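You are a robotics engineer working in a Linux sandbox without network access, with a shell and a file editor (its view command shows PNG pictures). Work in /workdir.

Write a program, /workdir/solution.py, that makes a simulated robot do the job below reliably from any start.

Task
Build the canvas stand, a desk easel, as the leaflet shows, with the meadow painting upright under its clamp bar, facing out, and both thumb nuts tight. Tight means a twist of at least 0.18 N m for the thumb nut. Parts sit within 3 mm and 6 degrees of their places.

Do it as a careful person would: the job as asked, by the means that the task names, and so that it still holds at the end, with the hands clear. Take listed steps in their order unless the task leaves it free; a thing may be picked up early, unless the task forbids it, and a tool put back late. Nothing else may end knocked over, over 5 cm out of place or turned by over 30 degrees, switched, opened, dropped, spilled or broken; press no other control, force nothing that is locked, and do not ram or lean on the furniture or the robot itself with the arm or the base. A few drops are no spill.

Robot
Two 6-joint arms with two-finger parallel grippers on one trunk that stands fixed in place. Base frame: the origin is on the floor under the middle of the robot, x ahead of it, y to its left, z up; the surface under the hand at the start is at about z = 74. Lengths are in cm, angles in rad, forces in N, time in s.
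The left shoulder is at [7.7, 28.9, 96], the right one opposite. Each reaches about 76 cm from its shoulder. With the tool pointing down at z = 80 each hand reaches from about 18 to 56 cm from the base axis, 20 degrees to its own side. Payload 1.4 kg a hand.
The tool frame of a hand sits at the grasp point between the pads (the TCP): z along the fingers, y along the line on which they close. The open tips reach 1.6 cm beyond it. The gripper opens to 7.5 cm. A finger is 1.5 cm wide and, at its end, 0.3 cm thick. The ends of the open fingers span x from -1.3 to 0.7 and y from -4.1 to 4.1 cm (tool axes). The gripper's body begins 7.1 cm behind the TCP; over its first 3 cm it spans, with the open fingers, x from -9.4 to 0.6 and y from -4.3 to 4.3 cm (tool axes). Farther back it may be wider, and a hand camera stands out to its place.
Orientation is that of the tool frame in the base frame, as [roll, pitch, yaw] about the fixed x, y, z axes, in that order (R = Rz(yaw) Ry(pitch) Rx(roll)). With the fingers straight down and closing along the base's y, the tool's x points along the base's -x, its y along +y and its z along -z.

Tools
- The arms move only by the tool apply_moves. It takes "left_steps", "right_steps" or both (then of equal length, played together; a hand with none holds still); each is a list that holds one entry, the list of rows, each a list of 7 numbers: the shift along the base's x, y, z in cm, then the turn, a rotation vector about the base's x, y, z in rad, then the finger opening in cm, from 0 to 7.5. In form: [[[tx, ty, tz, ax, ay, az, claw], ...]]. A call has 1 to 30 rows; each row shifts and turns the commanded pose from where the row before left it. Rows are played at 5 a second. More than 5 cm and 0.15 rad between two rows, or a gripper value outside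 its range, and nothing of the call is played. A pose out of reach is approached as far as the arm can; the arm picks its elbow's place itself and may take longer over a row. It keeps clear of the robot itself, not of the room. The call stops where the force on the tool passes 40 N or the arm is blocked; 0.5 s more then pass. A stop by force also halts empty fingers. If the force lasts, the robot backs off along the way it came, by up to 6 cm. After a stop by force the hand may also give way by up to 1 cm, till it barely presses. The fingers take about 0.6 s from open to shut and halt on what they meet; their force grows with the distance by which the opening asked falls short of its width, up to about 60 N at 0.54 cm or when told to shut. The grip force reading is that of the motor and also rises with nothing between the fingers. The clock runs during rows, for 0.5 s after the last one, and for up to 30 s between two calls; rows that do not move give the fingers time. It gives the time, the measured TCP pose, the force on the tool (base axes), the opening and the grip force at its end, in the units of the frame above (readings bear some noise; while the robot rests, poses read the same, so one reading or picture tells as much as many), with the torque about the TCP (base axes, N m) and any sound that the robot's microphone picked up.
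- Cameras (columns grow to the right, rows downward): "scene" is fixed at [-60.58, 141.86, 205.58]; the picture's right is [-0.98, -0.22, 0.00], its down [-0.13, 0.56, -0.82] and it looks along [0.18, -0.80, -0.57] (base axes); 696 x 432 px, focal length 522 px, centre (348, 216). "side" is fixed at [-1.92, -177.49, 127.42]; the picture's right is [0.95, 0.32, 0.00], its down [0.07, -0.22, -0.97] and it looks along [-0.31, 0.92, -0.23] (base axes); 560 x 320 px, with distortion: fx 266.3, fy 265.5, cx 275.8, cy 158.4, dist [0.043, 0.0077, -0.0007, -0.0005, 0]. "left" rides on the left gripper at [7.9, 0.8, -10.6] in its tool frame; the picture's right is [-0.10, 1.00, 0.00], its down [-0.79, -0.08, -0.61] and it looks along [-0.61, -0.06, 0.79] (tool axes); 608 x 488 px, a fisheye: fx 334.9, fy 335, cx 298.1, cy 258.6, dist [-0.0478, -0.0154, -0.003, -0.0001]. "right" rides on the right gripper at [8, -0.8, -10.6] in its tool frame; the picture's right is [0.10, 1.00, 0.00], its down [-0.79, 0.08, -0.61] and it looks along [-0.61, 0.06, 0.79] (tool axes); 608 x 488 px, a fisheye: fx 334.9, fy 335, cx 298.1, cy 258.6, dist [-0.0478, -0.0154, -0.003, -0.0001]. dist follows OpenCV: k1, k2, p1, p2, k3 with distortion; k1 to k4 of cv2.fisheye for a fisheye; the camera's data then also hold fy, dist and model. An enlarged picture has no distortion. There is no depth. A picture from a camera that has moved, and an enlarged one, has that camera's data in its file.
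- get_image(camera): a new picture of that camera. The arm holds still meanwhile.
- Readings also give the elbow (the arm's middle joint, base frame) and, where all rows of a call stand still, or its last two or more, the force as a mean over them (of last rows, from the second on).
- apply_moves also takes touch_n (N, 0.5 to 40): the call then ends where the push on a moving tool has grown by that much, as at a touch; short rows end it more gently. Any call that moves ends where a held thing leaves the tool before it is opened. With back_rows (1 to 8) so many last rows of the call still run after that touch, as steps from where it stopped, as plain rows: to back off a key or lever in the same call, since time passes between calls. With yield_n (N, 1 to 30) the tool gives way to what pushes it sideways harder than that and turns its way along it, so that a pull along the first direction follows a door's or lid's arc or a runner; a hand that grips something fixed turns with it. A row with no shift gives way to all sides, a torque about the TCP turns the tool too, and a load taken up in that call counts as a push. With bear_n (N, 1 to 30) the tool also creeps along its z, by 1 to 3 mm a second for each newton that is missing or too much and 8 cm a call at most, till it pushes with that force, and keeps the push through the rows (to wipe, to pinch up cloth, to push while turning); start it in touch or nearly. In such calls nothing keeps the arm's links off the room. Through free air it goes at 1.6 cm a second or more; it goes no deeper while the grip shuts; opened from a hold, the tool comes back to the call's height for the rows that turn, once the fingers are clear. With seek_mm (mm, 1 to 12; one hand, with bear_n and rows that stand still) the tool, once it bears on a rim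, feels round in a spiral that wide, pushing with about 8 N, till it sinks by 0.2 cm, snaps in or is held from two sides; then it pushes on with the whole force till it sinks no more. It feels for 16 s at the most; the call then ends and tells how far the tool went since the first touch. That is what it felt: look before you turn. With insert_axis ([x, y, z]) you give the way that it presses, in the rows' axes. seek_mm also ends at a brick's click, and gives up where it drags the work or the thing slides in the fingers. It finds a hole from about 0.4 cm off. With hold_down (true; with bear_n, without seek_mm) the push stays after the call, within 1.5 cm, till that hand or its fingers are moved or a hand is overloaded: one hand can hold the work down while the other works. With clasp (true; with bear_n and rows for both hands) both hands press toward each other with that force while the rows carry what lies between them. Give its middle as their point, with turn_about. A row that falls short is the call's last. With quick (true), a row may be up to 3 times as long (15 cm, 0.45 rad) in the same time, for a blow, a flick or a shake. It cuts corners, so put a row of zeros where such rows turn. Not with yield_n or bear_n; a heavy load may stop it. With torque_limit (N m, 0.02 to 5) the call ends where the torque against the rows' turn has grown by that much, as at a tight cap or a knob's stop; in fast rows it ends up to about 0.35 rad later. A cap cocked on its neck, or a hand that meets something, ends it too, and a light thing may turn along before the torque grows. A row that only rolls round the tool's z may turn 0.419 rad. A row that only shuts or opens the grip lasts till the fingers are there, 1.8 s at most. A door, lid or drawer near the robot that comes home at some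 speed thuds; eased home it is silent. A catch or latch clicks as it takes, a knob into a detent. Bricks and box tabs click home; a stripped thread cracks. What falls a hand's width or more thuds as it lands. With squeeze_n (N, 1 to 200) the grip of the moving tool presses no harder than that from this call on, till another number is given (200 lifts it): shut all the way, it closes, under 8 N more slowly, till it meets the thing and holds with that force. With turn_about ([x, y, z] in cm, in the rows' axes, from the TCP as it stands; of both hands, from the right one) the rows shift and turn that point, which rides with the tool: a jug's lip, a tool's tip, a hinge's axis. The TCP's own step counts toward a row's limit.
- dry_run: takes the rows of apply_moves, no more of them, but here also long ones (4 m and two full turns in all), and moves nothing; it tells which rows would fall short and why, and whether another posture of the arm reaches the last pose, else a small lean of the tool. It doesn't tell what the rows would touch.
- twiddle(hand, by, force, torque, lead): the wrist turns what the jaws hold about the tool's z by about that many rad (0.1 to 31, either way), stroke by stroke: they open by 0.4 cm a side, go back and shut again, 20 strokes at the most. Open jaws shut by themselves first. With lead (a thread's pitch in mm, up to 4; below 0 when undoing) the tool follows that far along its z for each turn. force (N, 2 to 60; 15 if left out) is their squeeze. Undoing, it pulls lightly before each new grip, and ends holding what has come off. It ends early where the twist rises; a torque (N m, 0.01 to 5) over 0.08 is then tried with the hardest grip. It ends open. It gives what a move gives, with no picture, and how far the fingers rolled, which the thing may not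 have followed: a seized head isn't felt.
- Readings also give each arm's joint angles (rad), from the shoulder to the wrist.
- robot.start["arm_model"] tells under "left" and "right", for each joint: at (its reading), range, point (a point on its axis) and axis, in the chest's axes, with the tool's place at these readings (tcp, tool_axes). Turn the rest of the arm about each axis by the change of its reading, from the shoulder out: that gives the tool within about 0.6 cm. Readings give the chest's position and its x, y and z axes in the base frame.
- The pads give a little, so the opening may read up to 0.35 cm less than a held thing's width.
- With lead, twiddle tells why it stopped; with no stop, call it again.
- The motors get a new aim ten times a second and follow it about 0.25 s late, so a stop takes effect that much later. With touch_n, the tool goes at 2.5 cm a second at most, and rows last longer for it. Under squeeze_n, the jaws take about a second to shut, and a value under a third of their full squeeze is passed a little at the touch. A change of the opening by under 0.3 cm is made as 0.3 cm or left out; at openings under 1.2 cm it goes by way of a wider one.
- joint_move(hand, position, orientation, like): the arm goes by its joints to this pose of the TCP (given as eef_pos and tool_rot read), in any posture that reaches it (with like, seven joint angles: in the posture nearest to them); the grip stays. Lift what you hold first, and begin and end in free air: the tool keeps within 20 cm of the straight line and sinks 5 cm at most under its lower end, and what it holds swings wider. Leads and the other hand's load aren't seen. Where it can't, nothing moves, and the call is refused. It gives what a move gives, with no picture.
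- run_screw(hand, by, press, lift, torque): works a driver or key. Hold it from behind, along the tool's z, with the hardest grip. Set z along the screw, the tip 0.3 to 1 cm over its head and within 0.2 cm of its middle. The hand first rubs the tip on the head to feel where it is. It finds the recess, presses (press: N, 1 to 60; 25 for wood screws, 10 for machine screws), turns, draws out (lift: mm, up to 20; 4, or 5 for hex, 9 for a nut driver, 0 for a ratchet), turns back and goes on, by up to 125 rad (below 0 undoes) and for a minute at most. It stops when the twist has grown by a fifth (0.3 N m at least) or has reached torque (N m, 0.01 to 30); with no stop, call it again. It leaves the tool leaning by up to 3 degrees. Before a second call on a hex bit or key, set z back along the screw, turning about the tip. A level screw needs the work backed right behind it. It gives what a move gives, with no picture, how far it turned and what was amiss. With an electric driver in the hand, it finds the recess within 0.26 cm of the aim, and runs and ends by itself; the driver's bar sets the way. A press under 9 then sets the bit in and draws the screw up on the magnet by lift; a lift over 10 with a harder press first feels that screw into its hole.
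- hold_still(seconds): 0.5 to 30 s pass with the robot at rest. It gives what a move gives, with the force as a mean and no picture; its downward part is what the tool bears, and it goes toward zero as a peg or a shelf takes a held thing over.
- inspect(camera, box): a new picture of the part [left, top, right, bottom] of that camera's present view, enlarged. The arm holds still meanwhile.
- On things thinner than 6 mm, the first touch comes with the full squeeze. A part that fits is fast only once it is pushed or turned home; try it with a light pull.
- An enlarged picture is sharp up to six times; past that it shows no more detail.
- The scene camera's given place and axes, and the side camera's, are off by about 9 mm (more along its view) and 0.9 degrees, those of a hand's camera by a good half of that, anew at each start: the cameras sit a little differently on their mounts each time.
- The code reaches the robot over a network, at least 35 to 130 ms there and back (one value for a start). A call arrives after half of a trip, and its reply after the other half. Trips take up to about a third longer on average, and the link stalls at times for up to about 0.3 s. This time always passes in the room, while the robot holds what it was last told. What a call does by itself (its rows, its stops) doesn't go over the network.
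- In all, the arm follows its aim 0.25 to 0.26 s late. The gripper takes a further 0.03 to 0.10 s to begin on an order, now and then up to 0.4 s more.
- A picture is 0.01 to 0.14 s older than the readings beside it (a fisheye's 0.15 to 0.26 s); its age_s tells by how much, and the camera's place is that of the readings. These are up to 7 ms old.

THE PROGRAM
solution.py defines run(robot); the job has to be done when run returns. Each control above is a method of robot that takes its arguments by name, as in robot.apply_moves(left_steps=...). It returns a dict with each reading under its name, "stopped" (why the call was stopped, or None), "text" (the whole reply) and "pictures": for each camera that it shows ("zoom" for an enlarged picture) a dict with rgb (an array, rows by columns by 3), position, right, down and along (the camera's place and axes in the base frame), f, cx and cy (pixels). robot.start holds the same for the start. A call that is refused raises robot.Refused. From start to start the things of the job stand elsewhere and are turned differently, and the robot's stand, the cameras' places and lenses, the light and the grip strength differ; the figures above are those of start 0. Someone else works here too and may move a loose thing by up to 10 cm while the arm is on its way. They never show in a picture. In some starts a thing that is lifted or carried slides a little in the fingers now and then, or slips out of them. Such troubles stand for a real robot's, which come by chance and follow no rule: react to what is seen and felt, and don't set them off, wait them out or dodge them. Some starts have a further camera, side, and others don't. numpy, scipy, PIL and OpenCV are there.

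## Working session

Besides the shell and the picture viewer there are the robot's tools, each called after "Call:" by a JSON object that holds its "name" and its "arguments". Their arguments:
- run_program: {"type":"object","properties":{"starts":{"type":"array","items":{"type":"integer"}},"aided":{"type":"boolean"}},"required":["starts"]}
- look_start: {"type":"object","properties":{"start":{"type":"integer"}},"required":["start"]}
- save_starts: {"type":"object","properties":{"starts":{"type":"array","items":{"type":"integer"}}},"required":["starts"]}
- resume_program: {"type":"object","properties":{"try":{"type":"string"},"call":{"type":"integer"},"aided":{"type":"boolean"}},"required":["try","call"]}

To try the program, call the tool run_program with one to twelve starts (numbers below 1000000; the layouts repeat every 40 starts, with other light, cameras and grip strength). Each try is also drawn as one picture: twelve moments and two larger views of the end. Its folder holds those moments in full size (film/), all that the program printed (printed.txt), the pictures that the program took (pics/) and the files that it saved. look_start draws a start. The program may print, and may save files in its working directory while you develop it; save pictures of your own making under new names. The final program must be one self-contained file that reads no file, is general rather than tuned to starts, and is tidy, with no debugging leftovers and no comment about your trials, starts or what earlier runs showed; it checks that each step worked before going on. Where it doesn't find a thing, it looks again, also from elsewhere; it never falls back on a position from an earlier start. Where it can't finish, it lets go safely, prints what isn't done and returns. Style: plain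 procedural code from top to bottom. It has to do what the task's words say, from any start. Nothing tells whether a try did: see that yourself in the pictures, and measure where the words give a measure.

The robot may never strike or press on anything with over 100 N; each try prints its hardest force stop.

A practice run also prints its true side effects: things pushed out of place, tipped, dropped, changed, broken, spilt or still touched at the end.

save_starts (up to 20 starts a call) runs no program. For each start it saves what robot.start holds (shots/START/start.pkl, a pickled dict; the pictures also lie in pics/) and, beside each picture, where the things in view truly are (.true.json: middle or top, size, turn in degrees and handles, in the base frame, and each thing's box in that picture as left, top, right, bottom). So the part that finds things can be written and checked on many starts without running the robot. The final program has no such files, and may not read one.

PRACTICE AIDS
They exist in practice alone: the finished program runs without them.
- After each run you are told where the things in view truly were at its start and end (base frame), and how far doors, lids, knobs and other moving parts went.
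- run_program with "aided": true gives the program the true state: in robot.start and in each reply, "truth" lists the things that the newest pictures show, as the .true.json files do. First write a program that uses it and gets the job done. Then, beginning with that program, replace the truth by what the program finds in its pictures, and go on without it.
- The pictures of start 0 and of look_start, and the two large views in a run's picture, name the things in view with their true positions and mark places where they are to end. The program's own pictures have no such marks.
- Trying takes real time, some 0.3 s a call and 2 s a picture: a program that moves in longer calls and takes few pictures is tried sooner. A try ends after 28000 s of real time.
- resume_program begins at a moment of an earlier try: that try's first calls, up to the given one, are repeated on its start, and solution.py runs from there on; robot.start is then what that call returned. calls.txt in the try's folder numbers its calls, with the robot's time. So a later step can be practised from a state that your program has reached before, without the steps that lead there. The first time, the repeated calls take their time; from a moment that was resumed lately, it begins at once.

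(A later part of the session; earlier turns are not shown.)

```bash
cd /workdir; cat src/8_steps.py
```

```text
# ------------------------------------------------------------------------------------ finding things

def gaze(hand, eye, target, roll):
    """Tool poses that put the hand's camera at the eye with the target in the free part of its picture."""
    outward = unit((eye - S.arm[hand].root[:3, 3]) * (1, 1, 0))
    return aimed(eye, target - eye, -Z - outward) @ turn(2, roll) @ turn(1, 0.28) @ at(*-S.arm[hand].mount[:3, 3])


def drop_doubles():
    """Two things cannot be in one place; a small one may be mistaken for its twin or for a piece of a bigger one."""
    for pair in (UPRIGHTS, NUTS):
        if set(pair) <= set(S.things) and length(middle_of(pair[0]) - middle_of(pair[1])) < 1.3:
            forget(max(pair, key=lambda name: S.things[name].parent == "table"))
    lying = [name for name in ("base", *SEATS) if name in S.things and S.things[name].parent == "table"]
    lying.sort(key=lambda name: form_of(name).half.prod(1).sum())
    for k, name in enumerate(lying):
        if any(gap_to(form_of(bigger), where(bigger), middle_of(name)[None]) < -0.2 for bigger in lying[k + 1:]):
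            forget(name)


def look(hand, focus=None, radius=None):
    """Take a picture and update the belief.  A thing that is missing from its place is searched for."""
    pic = snap(hand, focus, radius)
    pic.shares = absorb(pic)
    for name, share in pic.shares.items():
        thing = S.things[name]
        if share > GOOD + 0.1:
            thing.trust = min(thing.trust + 1, 2)
            if thing.parent == "table" and form_of(name).flip is not None and not children(name):
                turn_round(pic, name)
        elif share < 0.3 and thing.parent == "table" and focus is None and shown_share(pic, name) > (0.2 if children(name) else 0.5):
            thing.trust -= 1 + (share < 0.12)
            if thing.trust < 0 and not children(name):
                forget(name)
    drop_doubles()
    if focus is None:
        chart_table(pic)
        search(pic, [name for name in KINDS if name not in S.things or S.things[name].trust <= 0])
    return pic


def search(pic, names):
    for name in names:
        if name != "rest":
            discover(pic, name)
        elif "painting" in S.things and "painting" not in S.handled:
            settle(pic, name, [where("painting") @ at(z=-REST_FLOOR)])


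def viewpoints(hand, points, distances, heights, busy):
    """Postures, best first, from which a hand's camera sees the points while the other arm is in the busy postures."""
    count, focus = 2500, points.mean(0)
    bearing, height, far, roll = S.random.uniform(*zip((-PI, PI), heights, distances, (-1.5, 1.5)), (count, 4)).T
    eyes = focus + far[:, None] * np.stack([np.cos(bearing) * np.cos(height), np.sin(bearing) * np.cos(height), np.sin(height)], -1)
    joints, room = reach(hand, gaze(hand, eyes, focus, roll))
    keep = np.nonzero(room > 0.12)[0][:400]
    keep = keep[arm_gap(hand, joints[keep], S.arm[hand].opening, layout()) > 2.6]
    keep = keep[mutual_gap(hand, joints[keep], busy) > 4.5]
    balls, solids, scores = ball_centres(OTHER[hand], busy[0], S.arm[OTHER[hand]].opening), scenery(S.x), []
    for eye in eyes[keep]:
        sight = unit(points - eye)
        ahead = np.minimum((balls - eye) @ sight.T, length(points - eye))
        covered = (length(eye + ahead[..., None] * sight - balls[:, None]) < BALL_RADII[:, None] + 0.2).any(0)
        scores.append(np.mean(~covered & ~hidden(solids, eye, points - 1.5 * sight)))
    return joints[keep], eyes[keep], np.array(scores) + 0.1 * np.minimum(room[keep], 0.3)


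def go_to_best(hand, postures, scores):
    """Move to the best posture that has a free way; tells whether there was one."""
    for k in np.argsort(-scores)[:4]:
        way = route(hand, postures[k])
        if way is not None:
            follow(hand, way, 1.3)
            return True
    return False


def view(place, nearest=25):
    """Look at a place from above, with a hand that is free; from a smaller distance the look is a slanting one."""
    for hand in sorted(HANDS, key=lambda hand: -SIDE[hand] * place[1] + S.random.normal(0, 12)):
        if not children(hand):
            set_claw(hand, 7.5)
            points = np.maximum(place, (0, -99, TABLE_Z + 1.5)) + S.random.uniform(-4, 4, (12, 3)) * (1, 1, 0)
            postures, eyes, scores = viewpoints(hand, points, (nearest, 2 * nearest), (0.6, 0.06 * nearest), true_joints(OTHER[hand])[None])
            if go_to_best(hand, postures, scores + S.random.uniform(0, 0.3, len(scores)) - length(eyes - place) / 40 * (nearest < 25)):
                return look(hand)
    return None


def find(name):
    """See to it that a thing's place is known, looking from more and more places.
    Two close looks that agree tell which way up a thing lies that may have tumbled."""
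    looks, before = 0, None
    for attempt in range(28):
        if name in S.things and name in S.tumbled and looks < 8:
            looks += 1
            pic = view(middle_of(name), min(15 + form_of(name).reach / 2, 24))
            if pic and discover(pic, name):
                S.things[name].trust = 2
                if before is not None and apart(before, where(name) @ form_of(name).twins)[1].min() < 0.6:
                    S.tumbled.remove(name)
                before = where(name)
        elif name in S.things and S.things[name].trust > 0:
            return
        elif name in S.things:
            view(middle_of(name))
        elif name in S.last_seen and attempt < 5:
            view(np.append(S.random.normal(S.last_seen[name].pose[:2, 3], 3 * attempt), TABLE_Z))
        else:
            view(np.array([(68, 36, 54)[attempt % 3], (-30, 0, 30, -45, -12, 15, 45)[attempt % 7], TABLE_Z]))
    raise Trouble(f"the {name} was not found")


def survey():
    """Look over the table from several sides with each hand, to find the things and to learn the arms' errors."""
    for hand in HANDS:
        pic = prepare(hand, S.robot.start["pictures"][hand])
        commit(*fit(pic, [hand], S.x, (28, 20, 14, 9, 6, 4, 3, 2))[:2])
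        follow(hand, [true_joints(hand) - (0, 0.15, 0.05, 0, 0, 0)])
    views = (((20, 14, 113), (50, 5), 0), ((22, 30, 116), (68, 20), 0), ((26, 44, 110), (44, 36), 0.1),
             ((36, 26, 116), (45, 5), 1.0), ((28, 0, 108), (48, -12), -0.6), ((34, 8, 114), (52, 16), -1.3),
             ((20, 22, 100), (58, 0), 0.4))
    for hand in HANDS:
        go_to_best(OTHER[hand], [HOME[OTHER[hand]]], np.zeros(1))
        for eye, target, roll in views:
            mirror = np.array([1, SIDE[hand], 1])
            joints = reach(hand, gaze(hand, eye * mirror, (*target, TABLE_Z) * mirror, roll * SIDE[hand]))[0]
            if go_to_best(hand, [np.clip(joints, JOINT_LOW + 0.12, JOINT_HIGH - 0.12)], np.zeros(1)):
                look(hand)


# ------------------------------------------------------------------------------------ handling things

def holder(name):
    """The hand that holds a thing, or None."""
    return S.things[name].parent if name in S.things and S.things[name].parent in HANDS else None


def tool_for(name, T):
    """The tool pose that brings a held thing to T."""
    return T @ inv(S.things[name].pose)


def close_on(hand, name, twin, k, tip=0.0):
    """Bring the open fingers round a thing by sight and close them, with its grip number k."""
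    grips, resting = GRIPS[KINDS[name]], not holder(name)
    grip, width, loose = form_of(name).twins[twin] @ grips.pose[k], grips.width[k], S.things[name].parent == "table"
    planned = tipping(where(name), grip, tip, 0)
    away = backed(planned, 5, 0.8 * resting)
    S.shunned[hand].append(reach(hand, planned)[0])  # taken back below, if all goes well
    set_claw(hand, width + PLAY + 3 * tip)
    travel(hand, reach(hand, away)[0])
    for distance in (0.8, 0):
        share = look(hand).shares.get(name, 1)
        goal = tipping(where(name), grip, tip, 0) if name in S.things else EYE
        far, angle = apart(goal, planned)
        if max(far / 1.5, angle / 0.2) > (1 if resting else 2) or (share < 0.35 and distance and loose):
            if name in S.things:
                S.things[name].trust = min(S.things[name].trust, int(share > GOOD))
                loosen(name, slack(name) / 4)
            glide(hand, away, tries=1)
            raise Trouble(f"the {name} is not where it was")
        if glide(hand, backed(goal, distance, 0.8 * resting), tip=PAD) > 0.9:
            glide(hand, away, tries=1)
            raise Trouble(f"the {hand} hand does not get to the {name}")
    S.handled.add(name)
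    T = where(name)
    for share in (0.2, 0.4, 0.6, 0.8, 1) if tip else ():
        S.arm[hand].claw = width + 0.9 + 3.2 * tip * (1 - share)
        straight(hand, tipping(T, grip, tip, share), 0.15)
    set_claw(hand, 0, SQUEEZE.get(KINDS[name], 200))
    if not -0.5 < S.arm[hand].opening - width < 0.3:
        set_claw(hand, width + PLAY + 3 * tip)
        loosen(name, slack(name))
        glide(hand, away, tries=1)
        look(hand)
        raise Trouble(f"the fingers did not close on the {name}")
    offset = step_of(inv(where(hand)) @ where(name) @ grip) * (0, 1, 0, 1, 0, 1) * (tip == 0)
    put(name, hand, where(hand) @ nudge(offset) @ inv(grip), np.zeros((6, 6)))
    S.arm[hand].hold = S.arm[hand].opening
    S.shunned[hand].pop()
    loosen(name, slack(name) / 4 + shifted(spread(0.025, 0.05), grip))


def take(hand, name, way, k):
    """Pick a thing up; way is the number of its twin turn or, for the painting, of the angle of tipping."""
    if name == "painting":
        close_on(hand, name, 0, k, TIPS[way])
        glide(hand, tool_for(name, where(name) @ at(z=4.5)), 0.2, tries=1)
    else:
        close_on(hand, name, way, k)
        glide(hand, at(z=4.5) @ where(hand), tries=1)
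    look(hand)


def hand_over(name, T, twin, k):
    """Hold a thing out at T and take it with the other hand."""
    giver = holder(name)
    travel(giver, reach(giver, tool_for(name, T))[0])
    look(giver)
    close_on(OTHER[giver], name, twin, k)
    set_claw(giver, S.arm[giver].opening + PLAY)
    glide(giver, where(giver) @ at(z=-5), tries=1)
    look(OTHER[giver])


def let_go(name, parent, T, covariance):
    """Open the fingers, leave the thing at T to its new parent and draw the hand back."""
    hand = holder(name)
    put(name, parent, T, covariance)
    set_claw(hand, S.arm[hand].hold + RELEASE + 0.1)
    glide(hand, backed(where(hand), 5), tries=1)
    return look(hand)


def put_down(name, spot):
    """Set a held thing on the table."""
    hand = holder(name)
    spot = spot @ form_of(name).twins[table_cost(hand, name, spot, layout(), present_grip(name)).argmin()]
    travel(hand, reach(hand, tool_for(name, at(z=4.5) @ spot))[0])
    for height in (0.8, 0):
        look(hand)
        if height and thing_gap(name, spot[None], layout())[0] < 0.5:
            raise Trouble(f"the place for the {name} is taken")
        glide(hand, tool_for(name, at(z=height) @ spot), 0.3, tries=1 + (height > 0))
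    lie = at(*(middle_of(name) - placed(spot, form_of(name).middle[None])[0])[:2]) @ spot
    if form_of(name).round and (lie[2, 2] < 0.99 or name in S.last_seen):
        S.tumbled.add(name)
    let_go(name, "table", lie, table_spread(lie, 0.05, 0.4))


SETTLING = 0.2  # a hand cannot give a round thing a full quarter turn at the table; this much it settles by itself


def free_spots(name, world):
    """Random poses in which a thing could lie on the table, clear of everything else."""
    form, count = form_of(name), 6000
    x, y, yaw = S.random.uniform((22, -58, -PI), (66, 58, PI), (count, 3)).T
    if name == "base":
        x[::4], y[::4] = S.random.normal(S.site[:2, 3], 2.5, (count // 4, 2)).T
    lies = np.array(form.lies)[np.maximum(S.random.integers(-2 * len(form.lies), len(form.lies), count), 0)]
    if form.round:
        lies = np.array([on_table(form, way) for way in turn(0, np.array([0, 0, SETTLING, PI / 2, PI / 2 + SETTLING]))])[np.arange(count) % 5]
    spots = at(x, y) @ turn(2, yaw) @ lies
    spots = spots[table_margin(placed(spots, form.skin[::9])).min(-1) > (-2 if name == "base" else 3 if form.round else 1)]
    for other in world:
        spots = spots[gap_to(*other, placed(spots, form.skin[::9])) > 1.5]
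    return spots[thing_gap(name, spots, world) > 1.5][:150 if form.round else 500]


def cheapest(name, spots, world, options):
    """For each spot the least cost at which one of the hands' grips can be used there, and that hand and grip."""
    totals, choices = [np.full((len(spots), 1), np.inf)], [(None, 0)]
    for hand, grips in options.items():
        if len(grips.cost) and len(spots):
            totals.append(table_cost(hand, name, spots, world, grips).min(1) + grips.cost)
            choices += [(hand, k) for k in grips.number]
    totals = np.hstack(totals)
    return totals.min(1), [choices[k] for k in totals.argmin(1)]


def plan_move(name, offered, wanted):
    """Where on the table to put a thing, held with an offered grip, so that a wanted or at least a better grip
    can be taken.  Returns the cost, the hand, its grip number and the spot."""
    world, form, grips = layout(name), form_of(name), GRIPS[KINDS[name]]
    later = world + (stand_before(name, S.site) if name != "base" else [])
    spots, offered = free_spots(name, later), {hand: few(offered[hand], 0, 18 + 12 * form.round) for hand in offered}
    usual = on_table(form, turn(0, SETTLING)) if form.round else form.lies[0]
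    fit_for_it = np.isfinite([table_cost(hand, name, at(36, 30 * SIDE[hand]) @ usual, [], grips) for hand in HANDS]).any((0, 1))
    asked = {hand: few(grips, np.where(fit_for_it, np.minimum(wanted[hand], 5 if form.round else np.inf), np.inf), 16 + 8 * form.round)
             for hand in HANDS}
    handy = (8 + 6 * (1 - (spots @ inv(form.lies[0]))[:, 2, 2]) + 0.1 * length(spots[:, :2, 3] - (36, 0))
             + 0.4 * (HORIZON - thing_gap(name, spots, later)))
    for now, then, keep in ((None, None, 150 if form.round else 60), (world, later, 1)):
        first, choices = cheapest(name, spots, now, offered)
        total = first + np.minimum(cheapest(name, spots, then, asked)[0], handy) + 0.1 * (HORIZON - thing_gap(name, spots, later))
        total += 2 * (np.abs(spots[:, 2, :3]).max(1) < 0.99)
        order = np.argsort(total)[:min(keep, np.isfinite(total).sum())]
        if not len(order):
            return (np.inf,)
        spots, handy, choice = spots[order], handy[order], choices[order[0]]
    return total.min(), *choice, spots[0]


def pick_costs(name, world):
    """For each hand the cost of picking the thing up where it is, for each way and grip."""
    grips, T = GRIPS[KINDS[name]], where(name)
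    luck = S.random.uniform(0, 0.03 + 0.15 * S.setbacks, len(grips.cost))
    return {hand: luck + (tipping_cost(hand, T, world, grips) if name == "painting" else table_cost(hand, name, T, world, grips))
            for hand in HANDS}


def can_take(name, world):
    return min(picks.min() for picks in pick_costs(name, world).values()) < np.inf


def can_pass(name):
    return KINDS[name] not in ("base", "nut", "cup")


def by_either_hand(name, wanted):
    """Costs of grips that are wanted or from which the thing can be passed on to a wanted one."""
    grips, costs = GRIPS[KINDS[name]], dict(wanted)
    for hand in HANDS if can_pass(name) else ():
        asked = few(grips, wanted[OTHER[hand]], 24)
        if len(asked.cost):
            costs[hand] = np.minimum(costs[hand], 1.5 + pass_costs(name, hand, grips, asked).min((1, 2)))
    return costs


def next_move(name, offered, wanted):
    """The best way on for a thing that is not held with a wanted grip: (cost, hand, grip number, action, arguments)."""
    grips, plans = GRIPS[KINDS[name]], []
    for steps in range(3 if name == "painting" else 2):
        wanted = by_either_hand(name, wanted) if steps else wanted
        for hand in offered if can_pass(name) else ():
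            cost, *plan = plan_handover(name, hand, offered[hand], few(grips, wanted[OTHER[hand]], 100))
            plans += [(cost, hand, plan[0], hand_over, plan[1:])] if plan else []
        if steps and name != "painting":
            cost, *plan = plan_move(name, offered, wanted)
            plans += [(cost + 0.5, *plan[:2], put_down, plan[2:])] if plan else []
        if plans:
            return min(plans, key=lambda plan: plan[0])
    return (np.inf,)


def wanted_grips(name, use):
    """For each hand the cost of each grip for a use; use(hand, grips) gives it for each twin turn and grip."""
    wanted = {hand: use(hand, GRIPS[KINDS[name]]).min(0) for hand in HANDS}
    if min(costs.min() for costs in wanted.values()) == np.inf:
        raise Trouble(f"no grip brings the {name} to its place")
    return wanted


def change_grip(name, use):
    """Pass a held thing to the other hand or put it down, as a step toward a grip that suits its use."""
    cost, *plan = next_move(name, {holder(name): present_grip(name)}, wanted_grips(name, use))
    if not plan:
        raise Trouble(f"no other grip was found for the {name}")
    plan[2](name, *plan[3])


def pick_up(name, use):
    """Take a thing with a grip that suits its use or leads to one that does; failing that, slide it nearer."""
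    find(name)
    grips, wanted, picks = GRIPS[KINDS[name]], wanted_grips(name, use), pick_costs(name, layout(name))
    best = min(((picks[hand].min(0) + grips.cost + wanted[hand])[k], hand, k) for hand in HANDS for k in range(len(grips.cost)))
    if best[0] > 2.5:
        cost, *plan = next_move(name, {hand: few(grips, picks[hand].min(0), 100) for hand in HANDS}, wanted)
        best = (cost, *plan[:2]) if cost + 0.7 < best[0] else best
    if best[0] < np.inf:
        take(best[1], name, picks[best[1]][:, best[2]].argmin(), best[2])
    elif not bring_in(name):
        raise Trouble(f"the {name} is out of reach")


def fetch(name, use):
    """Get a thing into a hand with a grip that suits its use."""
    for _ in range(14):
        if not holder(name):
            pick_up(name, use)
        elif use(holder(name), present_grip(name)).min() == np.inf:
            change_grip(name, use)
        else:
            return
    raise Trouble(f"no suitable grip was found for the {name}")


def fingertip_poses(name, count, flank):
    """Random tool poses from which the shut fingers can slide a thing, and for each the way that it drives the thing.
    The fingers hook over an edge or, driving it no way in particular, press on its top.  Either may tip a round
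    thing over, so that is better pushed with their flank."""
    solid, half = where(name) @ form_of(name).poses[0], form_of(name).half[0]
    bearing, tilt, roll = S.random.uniform((-PI, 0, -PI), (PI, 1.35, PI), (count, 3)).T
    poses = turn(2, bearing) @ turn(1, PI - tilt) @ turn(2, roll)
    if flank:
        poses = poses[np.abs(poses[:, 2, 0]) < 0.4]
        drives = unit(poses[:, :3, 0] * (1, 1, 0))
        spots, level = solid[:3, 3] + 1.2 * poses[:, :3, 2] - (half[0] + 1.5) * drives, TABLE_Z + 0.9
    else:
        sides = np.vstack([np.eye(3), -np.eye(3)])[S.random.integers(6, size=count)]
        drives = -rotated(solid, sides) * (1, 1, 0)
        spots = np.where(sides, sides * (half + 1.2), np.maximum(half - 2.7, 0) * S.random.uniform(-1, 1, (count, 3)))
        spots, level = placed(solid, spots), solid[2, 3] + np.abs(solid[2, :3]) @ half
    tips = placed(poses, gripper_points(0)[:6])
    poses[:, :3, 3] = spots - tips.mean(1)
    poses[:, 2, 3] = level - tips[..., 2].min(1) + HAND_BALLS[0, 3]
    return poses, drives


def slides(name):
    """Shifts along which a thing can be slid over the table, and the cost of each for taking the thing afterwards."""
    form, T, world = form_of(name), where(name), layout(name)
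    far, heading = S.random.uniform((3, -PI), (26, PI), (900, 2)).T
    shifts = at(far * np.cos(heading), far * np.sin(heading))
    margins = table_margin(placed(np.concatenate([T[None], shifts @ T]), form.skin[::9])).min(-1)
    shifts = shifts[(margins[1:] > min(margins[0] - 0.3, 1)) & (length((shifts @ T)[:, :2, 3] - (30, 0)) < 42)]
    for share in np.linspace(0.1, 1, 10):
        gaps = thing_gap(name, (EYE + share * (shifts - EYE)) @ T, world)
        shifts = shifts[gaps > min(thing_gap(name, T[None], world)[0] - 0.2, 1)]
    shifts, grips = shifts[:120], few(GRIPS[KINDS[name]], 0, 300)
    picks = cheapest(name, (EYE + 0.85 * (shifts - EYE)) @ T, world, {hand: grips for hand in HANDS})[0]
    remote = 4 + 0.1 * length((shifts @ T)[:, :2, 3] - (40, 0)) + S.random.uniform(0, 0.5, len(shifts))
    risk = (0.1 if form.round else 0.03) * length(shifts[:, :3, 3])
    return shifts, np.minimum(picks, remote) + risk - 0.1 * thing_gap(name, shifts @ T, world)


def plan_drag(name):
    """How best to slide a thing to where it can be taken: the cost, the hand, its pose and the shift."""
    (shifts, costs), best, is_round = slides(name), (np.inf,), form_of(name).round
    for flank, hand in product({is_round, False}, HANDS):
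        poses, drives = fingertip_poses(name, 90000, flank)
        some = np.nonzero(reach(hand, poses)[1] > 0.06)[0][:2000]
        poses, drives, driven = poses[some], drives[some], length(drives[some]) > 0.5
        cost = path_cost(hand, np.stack([at(z=0.8) @ poses, at(z=4) @ poses]), 0, layout(), 0.35) + 0.6 * poses[:, 2, 2]
        cost += 2.5 * (is_round and not flank)
        for k in np.argsort(costs)[:60]:
            askew = (1 - drives @ unit(shifts[k][:3, 3])) * (14 if is_round else 4)
            rough = costs[k] + cost + np.where(driven, np.where(askew < 0.7, askew, np.inf), 2)
            order = np.argsort(rough)[:min(40, (rough < best[0]).sum())]
            if len(order):
                way = np.array([between(EYE, shifts[k], share) for share in (0, 0.25, 0.5, 0.75, 1)] + [at(z=4) @ shifts[k]])
                total = rough[order] + path_cost(hand, way[:, None] @ at(z=0.3 - 0.9 * driven[order]) @ poses[order], 0, layout(name), 0.35)
                best = min(best, (total.min(), hand, poses[order[total.argmin()]], shifts[k]), key=lambda plan: plan[0])
    return best


def drag(name, hand, touch, shift):
    """Slide a thing that no grip reaches a stretch of its way with the fingertips, unless they drop off it."""
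    before, press = middle_of(name), dict(bear_n=(7 if name == "base" else 2) + min(S.setbacks, 3), insert_axis=[0, 0, -1])
    travel(OTHER[hand], HOME[OTHER[hand]])
    set_claw(hand, 2.5)
    travel(hand, reach(hand, at(z=4) @ touch)[0])
    if look(hand).shares.get(name, 1) < 0.35 or name not in S.things or length(middle_of(name) - before) > 1.5:
        return
    set_claw(hand, 0)
    glide(hand, at(*(middle_of(name) - before + 0.1 * Z)) @ touch, 0.3, tries=2)
    stopped, slid = play(hand, np.tile(np.r_[0.06 * unit(shift[:3, 3]), ZERO], (15, 1)), **press), np.zeros(2)
    start = where(hand)
    for _ in range(3):
        left = shift[:2, 3] - slid
        if not stopped and length(left) > 1 and where(hand)[2, 3] > start[2, 3] - 0.8:
            stopped = straight(hand, at(*unit(left) * min(length(left), 4.5)) @ where(hand), 0.15, **press)
            slid = (where(hand) - start)[:2, 3]
            dbg('   slid',slid,round(where(hand)[2, 3]-start[2, 3],2),S.reply[hand+'_ft_force'])
    after = at(*slid) @ where(name)
    put(name, "table", after, table_spread(after, 0.3, 2))
    S.things[name].trust = 0
    S.handled.add(name)
    S.tumbled.add(name)
    for _ in range(4):
        if where(hand)[2, 3] < start[2, 3] + 4:
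            straight(hand, at(z=start[2, 3] + 5.5 - where(hand)[2, 3]) @ where(hand))
    set_claw(hand, 2.5)
    look(hand)


def bring_in(name, worth=np.inf):
    """Slide a thing that cannot be taken toward a better place, if a plan costs less than this.  Tells whether it did."""
    cost, *plan = plan_drag(name)
    if cost < worth:
        drag(name, *plan)
    return cost < worth


def set_aside(name):
    """Leave a part that is held on the table."""
    hand = holder(name)
    if hand:
        cost, *plan = plan_move(name, {hand: present_grip(name)}, {hand: 0 for hand in HANDS})
        if not plan:
            raise Trouble(f"no place was found for the {name}")
        put_down(name, plan[2])


# ------------------------------------------------------------------------------------ the building site

FIXED = ("leaflet", "painting", "rest")


def mounting_costs(name, site, world):
    return {hand: seat_cost(hand, name, site, world, GRIPS[KINDS[name]]).min(0) for hand in HANDS}


def loose_parts():
    return [name for name in SEATS if name != "painting" and name in S.things and S.things[name].parent == "table"]


def in_the_way(name, sites):
    return thing_gap("base", sites, [(form_of(name), where(name))]) < 1.6


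def remote(name):
    """Whether a thing could not be taken even if all other parts were out of the way."""
    return not can_take(name, layout(*(part for part in KINDS if part not in FIXED)))


def choose_site():
    """A pose for the base where the arms can reach every seat, the studs above all."""
    x, y, swing, side = grid(np.arange(38, 51, 1.5), np.arange(10, 29, 2), (-0.12, 0, 0.12, 0.25, 0.4), (1, -1))
    sites = at(x, side * y, TABLE_Z) @ turn(2, PI / 2 - side * swing)
    fixed = [(form_of(name), where(name)) for name in FIXED if name in S.things]
    gap, margin = thing_gap("base", sites, fixed), table_margin(placed(sites, form_of("base").skin[::3])).min(-1)
    rough = 0.25 * (HORIZON - gap) + 0.4 * np.maximum(1 - margin, 0) + np.where((gap > 0.8) & (margin > -4), 0, np.inf)
    for name in loose_parts():
        rough += in_the_way(name, sites) * (0.5 + S.setbacks * S.random.uniform(0, 1))
        if remote(name):
            shoulder = min((S.arm[hand].root[:3, 3] for hand in HANDS), key=lambda place: length(place - middle_of(name)))
            aside = np.cross(unit((middle_of(name) - shoulder) * (1, 1, 0)), sites[:, :3, 3] - shoulder)[:, 2]
            rough += 0.5 * np.maximum(17 - np.abs(aside), 0)
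    axial = few(GRIPS["nut"], np.where(GRIPS["nut"].pose[:, 2, 2] < -0.99, 0, np.inf), 1)
    for k in np.nonzero(np.isfinite(rough))[0]:
        rough[k] += sum(seat_cost(HANDS[int(side[k] < 0)], nut, sites[k], None, axial).min() for nut in ("nut 1", "nut 2"))
    best = (np.inf, None)
    for k in [k for s in (1, -1) for k in np.argsort(np.where(side == s, rough, np.inf))[:10:2] if np.isfinite(rough[k])]:
        cost = rough[k]
        for name in SEATS:
            world = fixed[:1 if name == "painting" else 3] + stand_before(name, sites[k])
            wanted = mounting_costs(name, sites[k], world)
            cost += min((wanted[hand] + GRIPS[KINDS[name]].cost).min() for hand in HANDS)
            if name == "painting":
                cost += min(8, *(picks.min() for picks in pick_costs(name, world).values()))
        best = min(best, (cost, k), key=lambda option: option[0])
    if best[1] is None:
        raise Trouble("there is no room to build the stand within reach")
    return sites[best[1]]


def shut_in(name):
    """Whether a part can be picked up now but no longer when its turn has come."""
    gone = list(SEATS)[:list(SEATS).index(name) + 1]
    return can_take(name, layout(name)) and not can_take(name, layout("base", *gone) + stand_before(name, S.site))


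def clear_site():
    """Move aside what lies on the site or would be shut in behind the stand."""
    for _ in range(14):
        for name in SEATS:
            set_aside(name)
            find(name)
        for name in [name for name in loose_parts() if in_the_way(name, S.site[None])[0] or shut_in(name)]:
            picks = pick_costs(name, layout(name))
            wanted = by_either_hand(name, mounting_costs(name, S.site, stand_before(name, S.site)))
            cost, *plan = plan_move(name, {hand: few(GRIPS[KINDS[name]], picks[hand].min(0)) for hand in HANDS}, wanted)
            if plan:
                hand, k, spot = plan
                take(hand, name, picks[hand][:, k].argmin(), k)
                put_down(name, spot)
                break
        else:
            return


def site_is_taken():
    return any(in_the_way(name, S.site[None])[0] for name in loose_parts())


def gather():
    """While nothing tall is in the way, bring in the remote parts for which one slide will do."""
    for name in loose_parts():
        for _ in range(3):
            if not (remote(name) and bring_in(name, 4)):
                break
            find(name)


def place_base():
    """Set the base at a site where the stand can be built."""
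    for name in SEATS:
        set_aside(name)
    if holder("base") and site_is_taken():
        set_aside("base")
    if not holder("base"):
        for name in ("base", *SEATS):
            find(name)
        for _ in range(3):
            if not can_take("base", layout("base")) and bring_in("base"):
                find("base")
        gather()
        if S.site is None:
            S.site = choose_site()
        clear_site()
        if site_is_taken():
            S.site = None
            raise Trouble("the place for the base could not be cleared")
    fetch("base", lambda hand, grips: table_cost(hand, "base", S.site, layout("base"), grips))
    put_down("base", S.site)
```

```bash
cd /workdir; cat src/8b_mount.py src/8c_screw.py src/9_main.py
```

```text
# ------------------------------------------------------------------------------------ putting it together

ROCKING = shifted(spread((0.006, 0.009, 0.02), (0.04, 0.02, 0.02)), inv(PIVOT))
SEARCH = [(0, 0), (0, 0), (0, 0.12), (0, -0.12), (0.12, 0), (-0.12, 0)]
UNGUIDED = ("painting", "cup")
LOWEST = {"painting": -0.05, "cup": -0.25, "nut": THREAD - 0.3}  # aims for the parts that are not pressed home


def at_rest(name, lift=0.0):
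    """The parent, pose and covariance of a part that has been left on the stand."""
    seat = SEATS[name][0] @ at(z=lift)
    if name in UPRIGHTS:
        return "base", where("base") @ LEANING @ inv(RISE) @ seat, ROCKING
    if name == "painting":  # its foot is at the ledge's lip and it leans on the back rail
        return "base", where("base") @ seat @ at(0, -0.27, 0.06) @ turn(0, -0.07), spread((0.02, 0.01, 0.01), 0.15)
    return "base", where("base") @ seat, spread(0.01, (0.15, 0.12, 0.05))


def on_stand(name):
    return name in S.things and S.things[name].parent == "base"


def is_home(name):
    """Whether a part that has been left on the stand is where it belongs."""
    off, grace = misfit(name), 0.02 * S.setbacks
    if name == "painting":  # its top has to be clear of where the clamp bar's lip comes down
        top = placed(inv(seat_now(name)) @ where(name), np.array([[-7.8, 0, 13], [7.8, 0, 13]]))
        return abs(off[0, 0]) < 0.17 + grace and off[:, 2].max() < 0.4 and top[:, 1].min() > 0.3 - 3 * grace
    tilt = length(np.cross(where(name)[:3, 2], seat_now(name)[:3, 2]))
    return off[:, 2].max() < (1.3 if name in NUTS else 0.25 + grace) and (name != "cup" or tilt < 0.07)


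def confirm(name):
    """Look from several sides whether a part on the stand is home; one that is not made out there counts as lost."""
    loosen(name, slack(name) / 2)
    sightings = 0
    for _ in range(7):
        pic = view(middle_of(name), 20)
        if not on_stand(name):
            return False
        sightings += bool(pic and (pic.shares.get(name, 0) > GOOD + 0.1 or regain(pic, name, {name: 1})))
        if sightings == 3:
            break
    if not sightings:
        forget(name)
    return sightings > 0 and is_home(name)


def watch_stand(hand):
    """Look at the stand after it may have been shifted."""
    loosen("base", table_spread(where("base"), 0.04, 0.4))
    look(hand)


def seat_now(name, lift=0.0):
    """Where a part has to be at some height over its seat, going by the stand as it really is."""
    base, seat = where("base"), SEATS[name][0] @ at(z=lift)
    height = (inv(RISE) @ seat)[2, 3] + SOCKET_DEPTH
    if name in BARS:
        left, right = (where(upright) @ at(z=height) for upright in UPRIGHTS)
        T = aimed((left + right)[:3, 3] / 2, (base @ seat)[:3, 2], (right - left)[:3, 3])
        return T @ at(z=(inv(T) @ base @ seat)[2, 3])
    if KINDS[name] == "nut":
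        return where(name.replace("nut", "upright")) @ at(z=height)
    return base @ seat


def joints_of(name):
    """The points of a part, in its own axes, that have to meet the stand."""
    return np.array([[-6.0, 0, 0], [6, 0, 0]]) if name in BARS + ("painting",) else np.zeros((1, 3))


def height_of(name):
    return (inv(seat_now(name)) @ where(name))[2, 3]


def misfit(name):
    """How far each joint of a part is off its way to the seat (x, y) and above the seat (z)."""
    height = height_of(name)
    return placed(inv(seat_now(name, height)) @ where(name), joints_of(name)) - joints_of(name) + height * Z


def post_watcher(name, gate, across):
    """Put the free hand's camera where it sees the joints, either across the working hand's line of sight or along it."""
    hand = holder(name)
    watcher, poses = OTHER[hand], np.array([seat_now(name, lift) for lift in (gate + 0.4, gate + 3, gate / 2, 0)])
    points = placed(poses[0], (joints_of(name)[:, None] + [[0, 0, -0.8], [0, 0, -0.1], [0, 0, 0.5]]).reshape(-1, 3))
    busy = reach(hand, tool_for(name, poses))[0]
    set_claw(watcher, 7.5)
    postures, eyes, scores = viewpoints(watcher, points, (17, 34), (-0.1, 0.8), np.vstack([busy, true_joints(hand)]))
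    sights, axis = eyes - points.mean(0), poses[0][:3, 2]
    own = unit(np.cross(axis, (tool_for(name, poses[0]) @ S.arm[hand].mount)[:3, 3] - points.mean(0)))
    bearing = np.abs(unit(sights) @ (own if across else np.cross(axis, own)))
    go_to_best(watcher, postures, scores * (0.2 + bearing) / np.sqrt(length(sights)) * S.random.uniform(0.85, 1, len(scores)))


def watch(name, closely, touched=False):
    """Look at a held part and the stand with both cameras.  Tells whether the watcher made the part out."""
    hand = holder(name)
    loosen(name, slack(name) / (16 if touched else 200))
    if touched:
        S.P[SLOT["base"], SLOT["base"]] += table_spread(where("base"), 0.01, 0.1)
        for part in children("base"):
            put(part, *at_rest(part))
    share = look(OTHER[hand]).shares.get(name, 0)
    look(hand)
    for point in placed(where(name), joints_of(name)) if closely else ():
        look(OTHER[hand], point, 4.5)
    return share > GOOD


def tool_over_seat(name, lift, aside=(0, 0)):
    """The tool pose that holds a part at a height over its seat."""
    T = seat_now(name, lift) @ at(*aside)
    if form_of(name).round:
        T = aimed(T[:3, 3], T[:3, 2], where(name)[:3, 0])
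    return tool_for(name, T)


def line_up(name, gate, aside, within):
    """Creep down to just over a gate, correcting on the way; the joints stick and slip, so it takes some goes."""
    hand = holder(name)
    for lift in gate + np.array([0.7, 0.55, 0.45, 0.35, 0.3, 0.25, 0.25]):
        off = misfit(name) - (*aside, 0)
        dbg('   line_up',off.ravel())
        if length(off[:, :2]).max() < within and off[:, 2].max() < gate + 0.65:
            return
        lift = min(lift, max(off[:, 2].mean() - 0.1, gate + 0.15))
        straight(hand, between(where(hand), tool_over_seat(name, lift, aside), 0.8), 0.3)


def sink(name, lowest, aside):
    """Lower a held part toward a height over its seat until something holds it up; then ease the push.
    Sideways errors are trimmed only while nothing guides the part, so that no force builds up."""
    hand, level, gates, resistance = holder(name), height_of(name), SEATS[name][1], 0
    aim, axis, free = where(hand), seat_now(name)[:3, 2], np.array(S.reply[hand + "_ft_force"])
    while level > lowest:
        if height_of(name) > gates[0] - 0.1 or name == "painting":
            aim = between(aim, tool_for(name, where(name) @ at(z=level - height_of(name))), 0.6)
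        ahead = max([gate for gate in gates if gate < level + 0.7] + [0])
        stride = np.clip(level - ahead - 0.35, 0.4, np.interp(resistance, (0.35, 0.7), (1 if name in UPRIGHTS else 3, 0.4)))
        level, start = max(level - stride, lowest), aim
        aim = tool_over_seat(name, level, (0, -0.4) if name == "painting" and level < 0.35 else aside)
        if straight(hand, aim, 0.15 * stride + 0.05, start, touch_n=14):
            return
        lag, push = height_of(name) - level, dot(S.reply[hand + "_ft_force"] - free, axis)
        dbg('   sink',round(level,2),'lag',round(lag,2),'push',round(push,1),misfit(name).ravel(),S.reply[hand + "_ft_force"])
        resistance = lag + 0.08 * push
        if resistance > 0.95:
            break
    straight(hand, between(aim, where(hand), 0.8), start=aim)


def retake(name, use):
    """Close the fingers on a part that is on the stand, with a grip that suits its use."""
    grips, wanted = GRIPS[KINDS[name]], wanted_grips(name, use)
    _, hand, k = min((cost, hand, k) for hand in HANDS for k, cost in enumerate(wanted[hand] + grips.cost))
    close_on(hand, name, use(hand, grips)[:, k].argmin(), k)


def present(name, use):
    """Fetch a part and hold it above its seat, or take hold of it again if it is on the stand but not home."""
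    astray = on_stand(name)
    if astray:
        retake(name, use)
    if astray and (name == "cup" or name in S.upturned):  # only the table puts these right
        S.upturned.discard(name)
        S.tumbled.add(name)
        draw_off(name)
        set_aside(name)
    if not (astray and holder(name)):
        fetch(name, use)
        hand = holder(name)
        retwin(name, inv(form_of(name).twins[use(hand, present_grip(name)).argmin()]))
        travel(hand, reach(hand, tool_for(name, where("base") @ SEATS[name][0] @ seat_path(name)[-1]))[0])
    for part in children("base"):
        put(part, *at_rest(part))
    look(holder(name))


def approach(name, gate, aside, again):
    """Hold a part over a gate, see from two bearings where it is, and line it up."""
    hand, tight = holder(name), name in ("head rail", *NUTS)
    post_watcher(name, gate, across=False)
    look(OTHER[hand])
    if glide(hand, tool_over_seat(name, gate + 1.1, aside), 0.3, tries=1) > 1.5:
        raise Trouble(f"the {name} cannot be held over its place")
    watch(name, tight or again, again)
    for _ in range(3):
        post_watcher(name, gate, across=True)
        if watch(name, tight or again):
            break
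    line_up(name, gate, aside, 0.08 if tight else 0.14)


def gate_ahead(name):
    """The height of the closer fit that a held part has to be lined up with next; 0 if there is none."""
    off, gates = misfit(name), SEATS[name][1]
    if off[:, 2].max() > gates[0] or length(off[:, :2]).max() > 0.8 or name in UNGUIDED:
        return gates[0]
    return max([gate for gate in gates if abs(gate - off[:, 2].max()) < 0.5] + [0])


def insert(name):
    """Lower a held part toward its seat, trying again a little aside where it catches.
    Tells whether it got there or wedged on the last stretch, where letting go will free it."""
    hand, gate, tried = holder(name), gate_ahead(name), []
    while len(tried) < (3 if name == "cup" else 14) and tried.count(gate) < len(SEARCH):
        aside = SEARCH[tried.count(gate)] if gate else (0, 0)
        if gate:
            approach(name, gate, aside, bool(tried))
        else:
            if not tried:
                post_watcher(name, height_of(name), across=True)
            glide(hand, tool_over_seat(name, height_of(name) + 0.2), 0.2, tries=1)
        tried.append(gate)
        sink(name, LOWEST.get(KINDS[name], -0.5), aside)
        if name == "cup" and height_of(name) < 0.15:  # the arm tells this better than a look at its mirroring wall
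            return True
        watch(name, name in ("head rail", "cup"), True)
        off, grace = misfit(name), 0.03 * tried.count(gate)
        dbg('   after sink',off.ravel())
        if off[:, 2].max() < (0.95 if name in NUTS else 0.24 + grace) and abs(off[0, 0]) < (0.1 + grace if name == "painting" else 0.6):
            return True
        if off[:, 2].max() < min(SEATS[name][1][-1] - 1.2, 2.5) and length(off[:, :2]).max() < 1.5:
            return False
        gate = gate_ahead(name)
    raise Trouble(f"the {name} does not go onto its place")


def draw_off(name):
    """Take a held part back up the way it came; tells whether it came free."""
    hand, entry = holder(name), SEATS[name][1][0]
    with suppress(Trouble):
        glide(hand, at(*max(entry + 2 - misfit(name)[:, 2].min(), 0) * seat_now(name)[:3, 2]) @ where(hand), 0.3, tries=1)
        watch(name, False, True)
    return holder(name) and misfit(name)[:, 2].min() > entry - 0.2


def lean_back(name):
    """Push the painting's top back with loose fingers, so that it lies flat on the back rail, its foot at the lip."""
    hand = holder(name)
    set_claw(hand, S.arm[hand].hold + 0.5)
    for beyond in (0.65, 0):
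        straight(hand, tool_for(name, at_rest(name)[1] @ at(y=beyond)), 0.15)


def mount(name):
    """Put a part on its seat and see that it stays there."""
    def use(hand, grips):
        return seat_cost(hand, name, where("base"), layout(name), grips)

    present(name, use)
    try:
        seated = insert(name)
    except Trouble:
        if holder(name):
            S.shunned[holder(name)].append(reach(holder(name), tool_over_seat(name, 0))[0])
        if holder(name) and draw_off(name):
            change_grip(name, use)
            raise
        seated = False
    if holder(name):
        left = 0 if seated else height_of(name) / 2  # it may or may not slide the rest of its way
        if name == "painting":
            lean_back(name)
        parent, T, covariance = at_rest(name, THREAD if name in NUTS else left)
        seated &= let_go(name, parent, T, covariance + spread(0, (0, 0, left))).shares.get(name, 0) > GOOD
    else:
        back_out()
        put(name, *at_rest(name, THREAD * (name in NUTS)))
    if (name in UNGUIDED or not seated) and not confirm(name):
        raise Trouble(f"the {name} is not on its place")


# ------------------------------------------------------------------------------------ the thumb nuts

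NUT_GRIP = at(z=1.1 + PAD[2]) @ turn(0, PI)
NUT_WIDTH = 2.6
LEAD = 0.1 / (2 * PI)  # how far a nut sinks for each rad
TIGHT = 0.3  # N m as read at the wrist; the task's 0.18 with room for the joints' friction


def round_nut(hand, name, angles):
    """Tool poses with the fingers round a nut, at angles about its stud."""
    place = where(name)[:3, 3]
    return aimed(place, seat_now(name)[:3, 2], S.arm[hand].root[:3, 3] - place) @ turn(2, angles) @ NUT_GRIP


def stroke_range(hand, name):
    """First and last angle of the longest stroke that a hand can give a nut."""
    angles = np.arange(2.2, -2.25, -0.1)
    poses = round_nut(hand, name, angles)
    stations = np.stack([poses @ at(z=height_of(name)), poses, poses @ at(z=-2.5)])
    free = np.isfinite(path_cost(hand, stations, NUT_WIDTH + PLAY, layout(name, "head rail", *UPRIGHTS), 0.5))
    runs = np.split(angles, np.nonzero(~free)[0])
    longest = max(runs, key=len)[1:]
    return longest[[0, -1]] if len(longest) > 6 else np.zeros(2)


def swing(hand, name, angle, pace, **options):
    """Turn the hand about a nut's stud to an angle; turning clockwise, it takes the nut down the thread."""
    x = (inv(round_nut(hand, name, 0.0) @ inv(NUT_GRIP)) @ where(hand))[:2, 0]
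    now = np.arctan2(x[1], x[0])
    angles = np.linspace(now, angle, int(abs(angle - now) / 0.1) + 2)
    drop = np.clip(LEAD * (now - angles), 0, max(height_of(name), 0))
    joints = reach(hand, round_nut(hand, name, angles) @ at(z=drop))[0]
    joints += np.linspace(1, 0, len(joints))[:, None] * (true_joints(hand) - joints[0])
    S.things[name].pose = S.things[name].pose @ at(z=-drop[-1])
    return follow(hand, joints[1:], pace, **options)


def tighten(hand, name, first):
    """Turn a nut on in small steps until the twist is high enough.  Returns the twist, or 0 if it stays loose."""
    twists = [0.0] * 5
    for angle in first - 0.05 * np.arange(1, 12):
        swing(hand, name, angle, 0.3)
        twists.append(dot(np.array(S.reply[hand + "_wrist_torque"]), seat_now(name)[:3, 2]))
        if np.mean(twists[-2:]) > TIGHT or np.mean(twists[-5:]) > 0.85 * TIGHT:
            return max(twists)
    return 0


def screw(name):
    """Run a nut down its stud with a light grip, stroke by stroke, and tighten it with a firm one."""
    hand = max(HANDS, key=lambda hand: np.ptp(stroke_range(hand, name)))
    (first, last), firm, turned = stroke_range(hand, name), False, 0
    if first == last:
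        raise Trouble(f"the {name} cannot be turned where it is")
    set_claw(hand, NUT_WIDTH + PLAY)
    travel(OTHER[hand], HOME[OTHER[hand]])
    travel(hand, reach(hand, round_nut(hand, name, first) @ at(z=-2.5))[0])
    for stroke in range(70):
        turned += 0 if firm else first - last
        if turned > 80:  # that is far more than the stud's thread takes
            S.upturned.add(name)
            break
        if stroke % 4 == 0 or firm:
            loosen(name, spread(0.01, (0.06, 0.06, 0.1)))
            look(hand)
        if apart(where(hand), round_nut(hand, name, first))[0] > 0.16:
            glide(hand, round_nut(hand, name, first), 0.3, tries=2)
        set_claw(hand, 0, 200 if firm else 12)
        if abs(S.arm[hand].opening - NUT_WIDTH) > 0.4:
            break
        twist = tighten(hand, name, first) if firm else 0
        firm = not firm and (swing(hand, name, last, 2, quick=True, torque_limit=0.15) or height_of(name) < 0.02)
        set_claw(hand, NUT_WIDTH + PLAY)
        if twist:
            glide(hand, where(hand) @ at(z=-3), tries=1)
            watch_stand(hand)
            if height_of(name) > 0.4:
                raise Trouble(f"the {name} binds above the head rail")
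            print(f"The {name} is tightened to about {twist:.2f} N m.")
            return
        swing(hand, name, first, 2.5, quick=True)
    set_claw(hand, NUT_WIDTH + PLAY)
    glide(hand, where(hand) @ at(z=-3), tries=1)
    raise Trouble(f"the {name} does not get tight")


# ------------------------------------------------------------------------------------ the job

def begin(robot):
    start = robot.start
    S.robot, S.random, S.things, S.arm, S.last_seen = robot, np.random.default_rng(0), {}, {}, {}
    S.x, S.P = np.zeros(STATE), np.diag(np.r_[ARM_SPREAD, ARM_SPREAD, np.zeros(STATE - 72)] ** 2)
    S.floor = np.stack(grid(np.arange(MAP_CELLS[0]) + 10.0, np.arange(MAP_CELLS[1]) - 75.0, [TABLE_Z]), -1)
    S.handled, S.tumbled, S.upturned = set(), set(), set()
    S.shunned, S.site, S.setbacks = {hand: [] for hand in HANDS}, None, 0
    S.grey_votes = np.zeros(len(S.floor))
    for hand in HANDS:
        lens, joints = start["pictures"][hand], read_joints(start, hand)
        root = at(*start["chest position"]) @ at(6, 30 * SIDE[hand])
        mount = inv(arm_frames(root, joints)[-1]) @ aimed(lens["position"], lens["along"], lens["right"])
        S.arm[hand] = SimpleNamespace(root=root, mount=mount, joints=joints, grey=None, claw=7.5, hold=0.0)
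    note(start)


def back_out():
    """Draw both hands away from whatever they are close to."""
    for hand in HANDS:
        if travel_gap(hand, true_joints(hand)[None], layout())[0] < 1.5:
            ways = np.array([backed(where(hand), 4), at(z=4) @ where(hand), where(hand) @ at(z=-4)])
            joints, room = reach(hand, ways)
            with suppress(Trouble):
                straight(hand, ways[np.argmax(travel_gap(hand, joints, layout()) - 9 * (room < 0))], 0.3)


def persist(step, *arguments):
    """Do a step; after a setback back out and do it anew."""
    for S.setbacks in range(7):
        try:
            return step(*arguments)
        except Trouble as trouble:
            print(f"Setback: {trouble}.")
            back_out()
    raise Trouble("there were too many setbacks")


def build(name):
    find("base")
    if name in S.upturned or not (on_stand(name) and confirm(name)):
        mount(name)
    if name in NUTS:
        screw(name)


def run(robot):
    begin(robot)
    done = []
    try:
        survey()
        for step in (place_base, gather, clear_site):
            persist(step)
        for name in SEATS:
            persist(build, name)
            done.append(name)
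    except (Trouble, robot.Refused) as trouble:
        print(f"Giving up: {trouble}.")
    for step, *arguments in [(set_aside, name) for name in SEATS] + [(travel, hand, HOME[hand]) for hand in HANDS]:
        with suppress(Trouble, robot.Refused):
            persist(step, *arguments)
    missing = [name for name in SEATS if name not in done]
    print("Not done: " + ", ".join(missing) + "." if missing else "The stand is built.")
```

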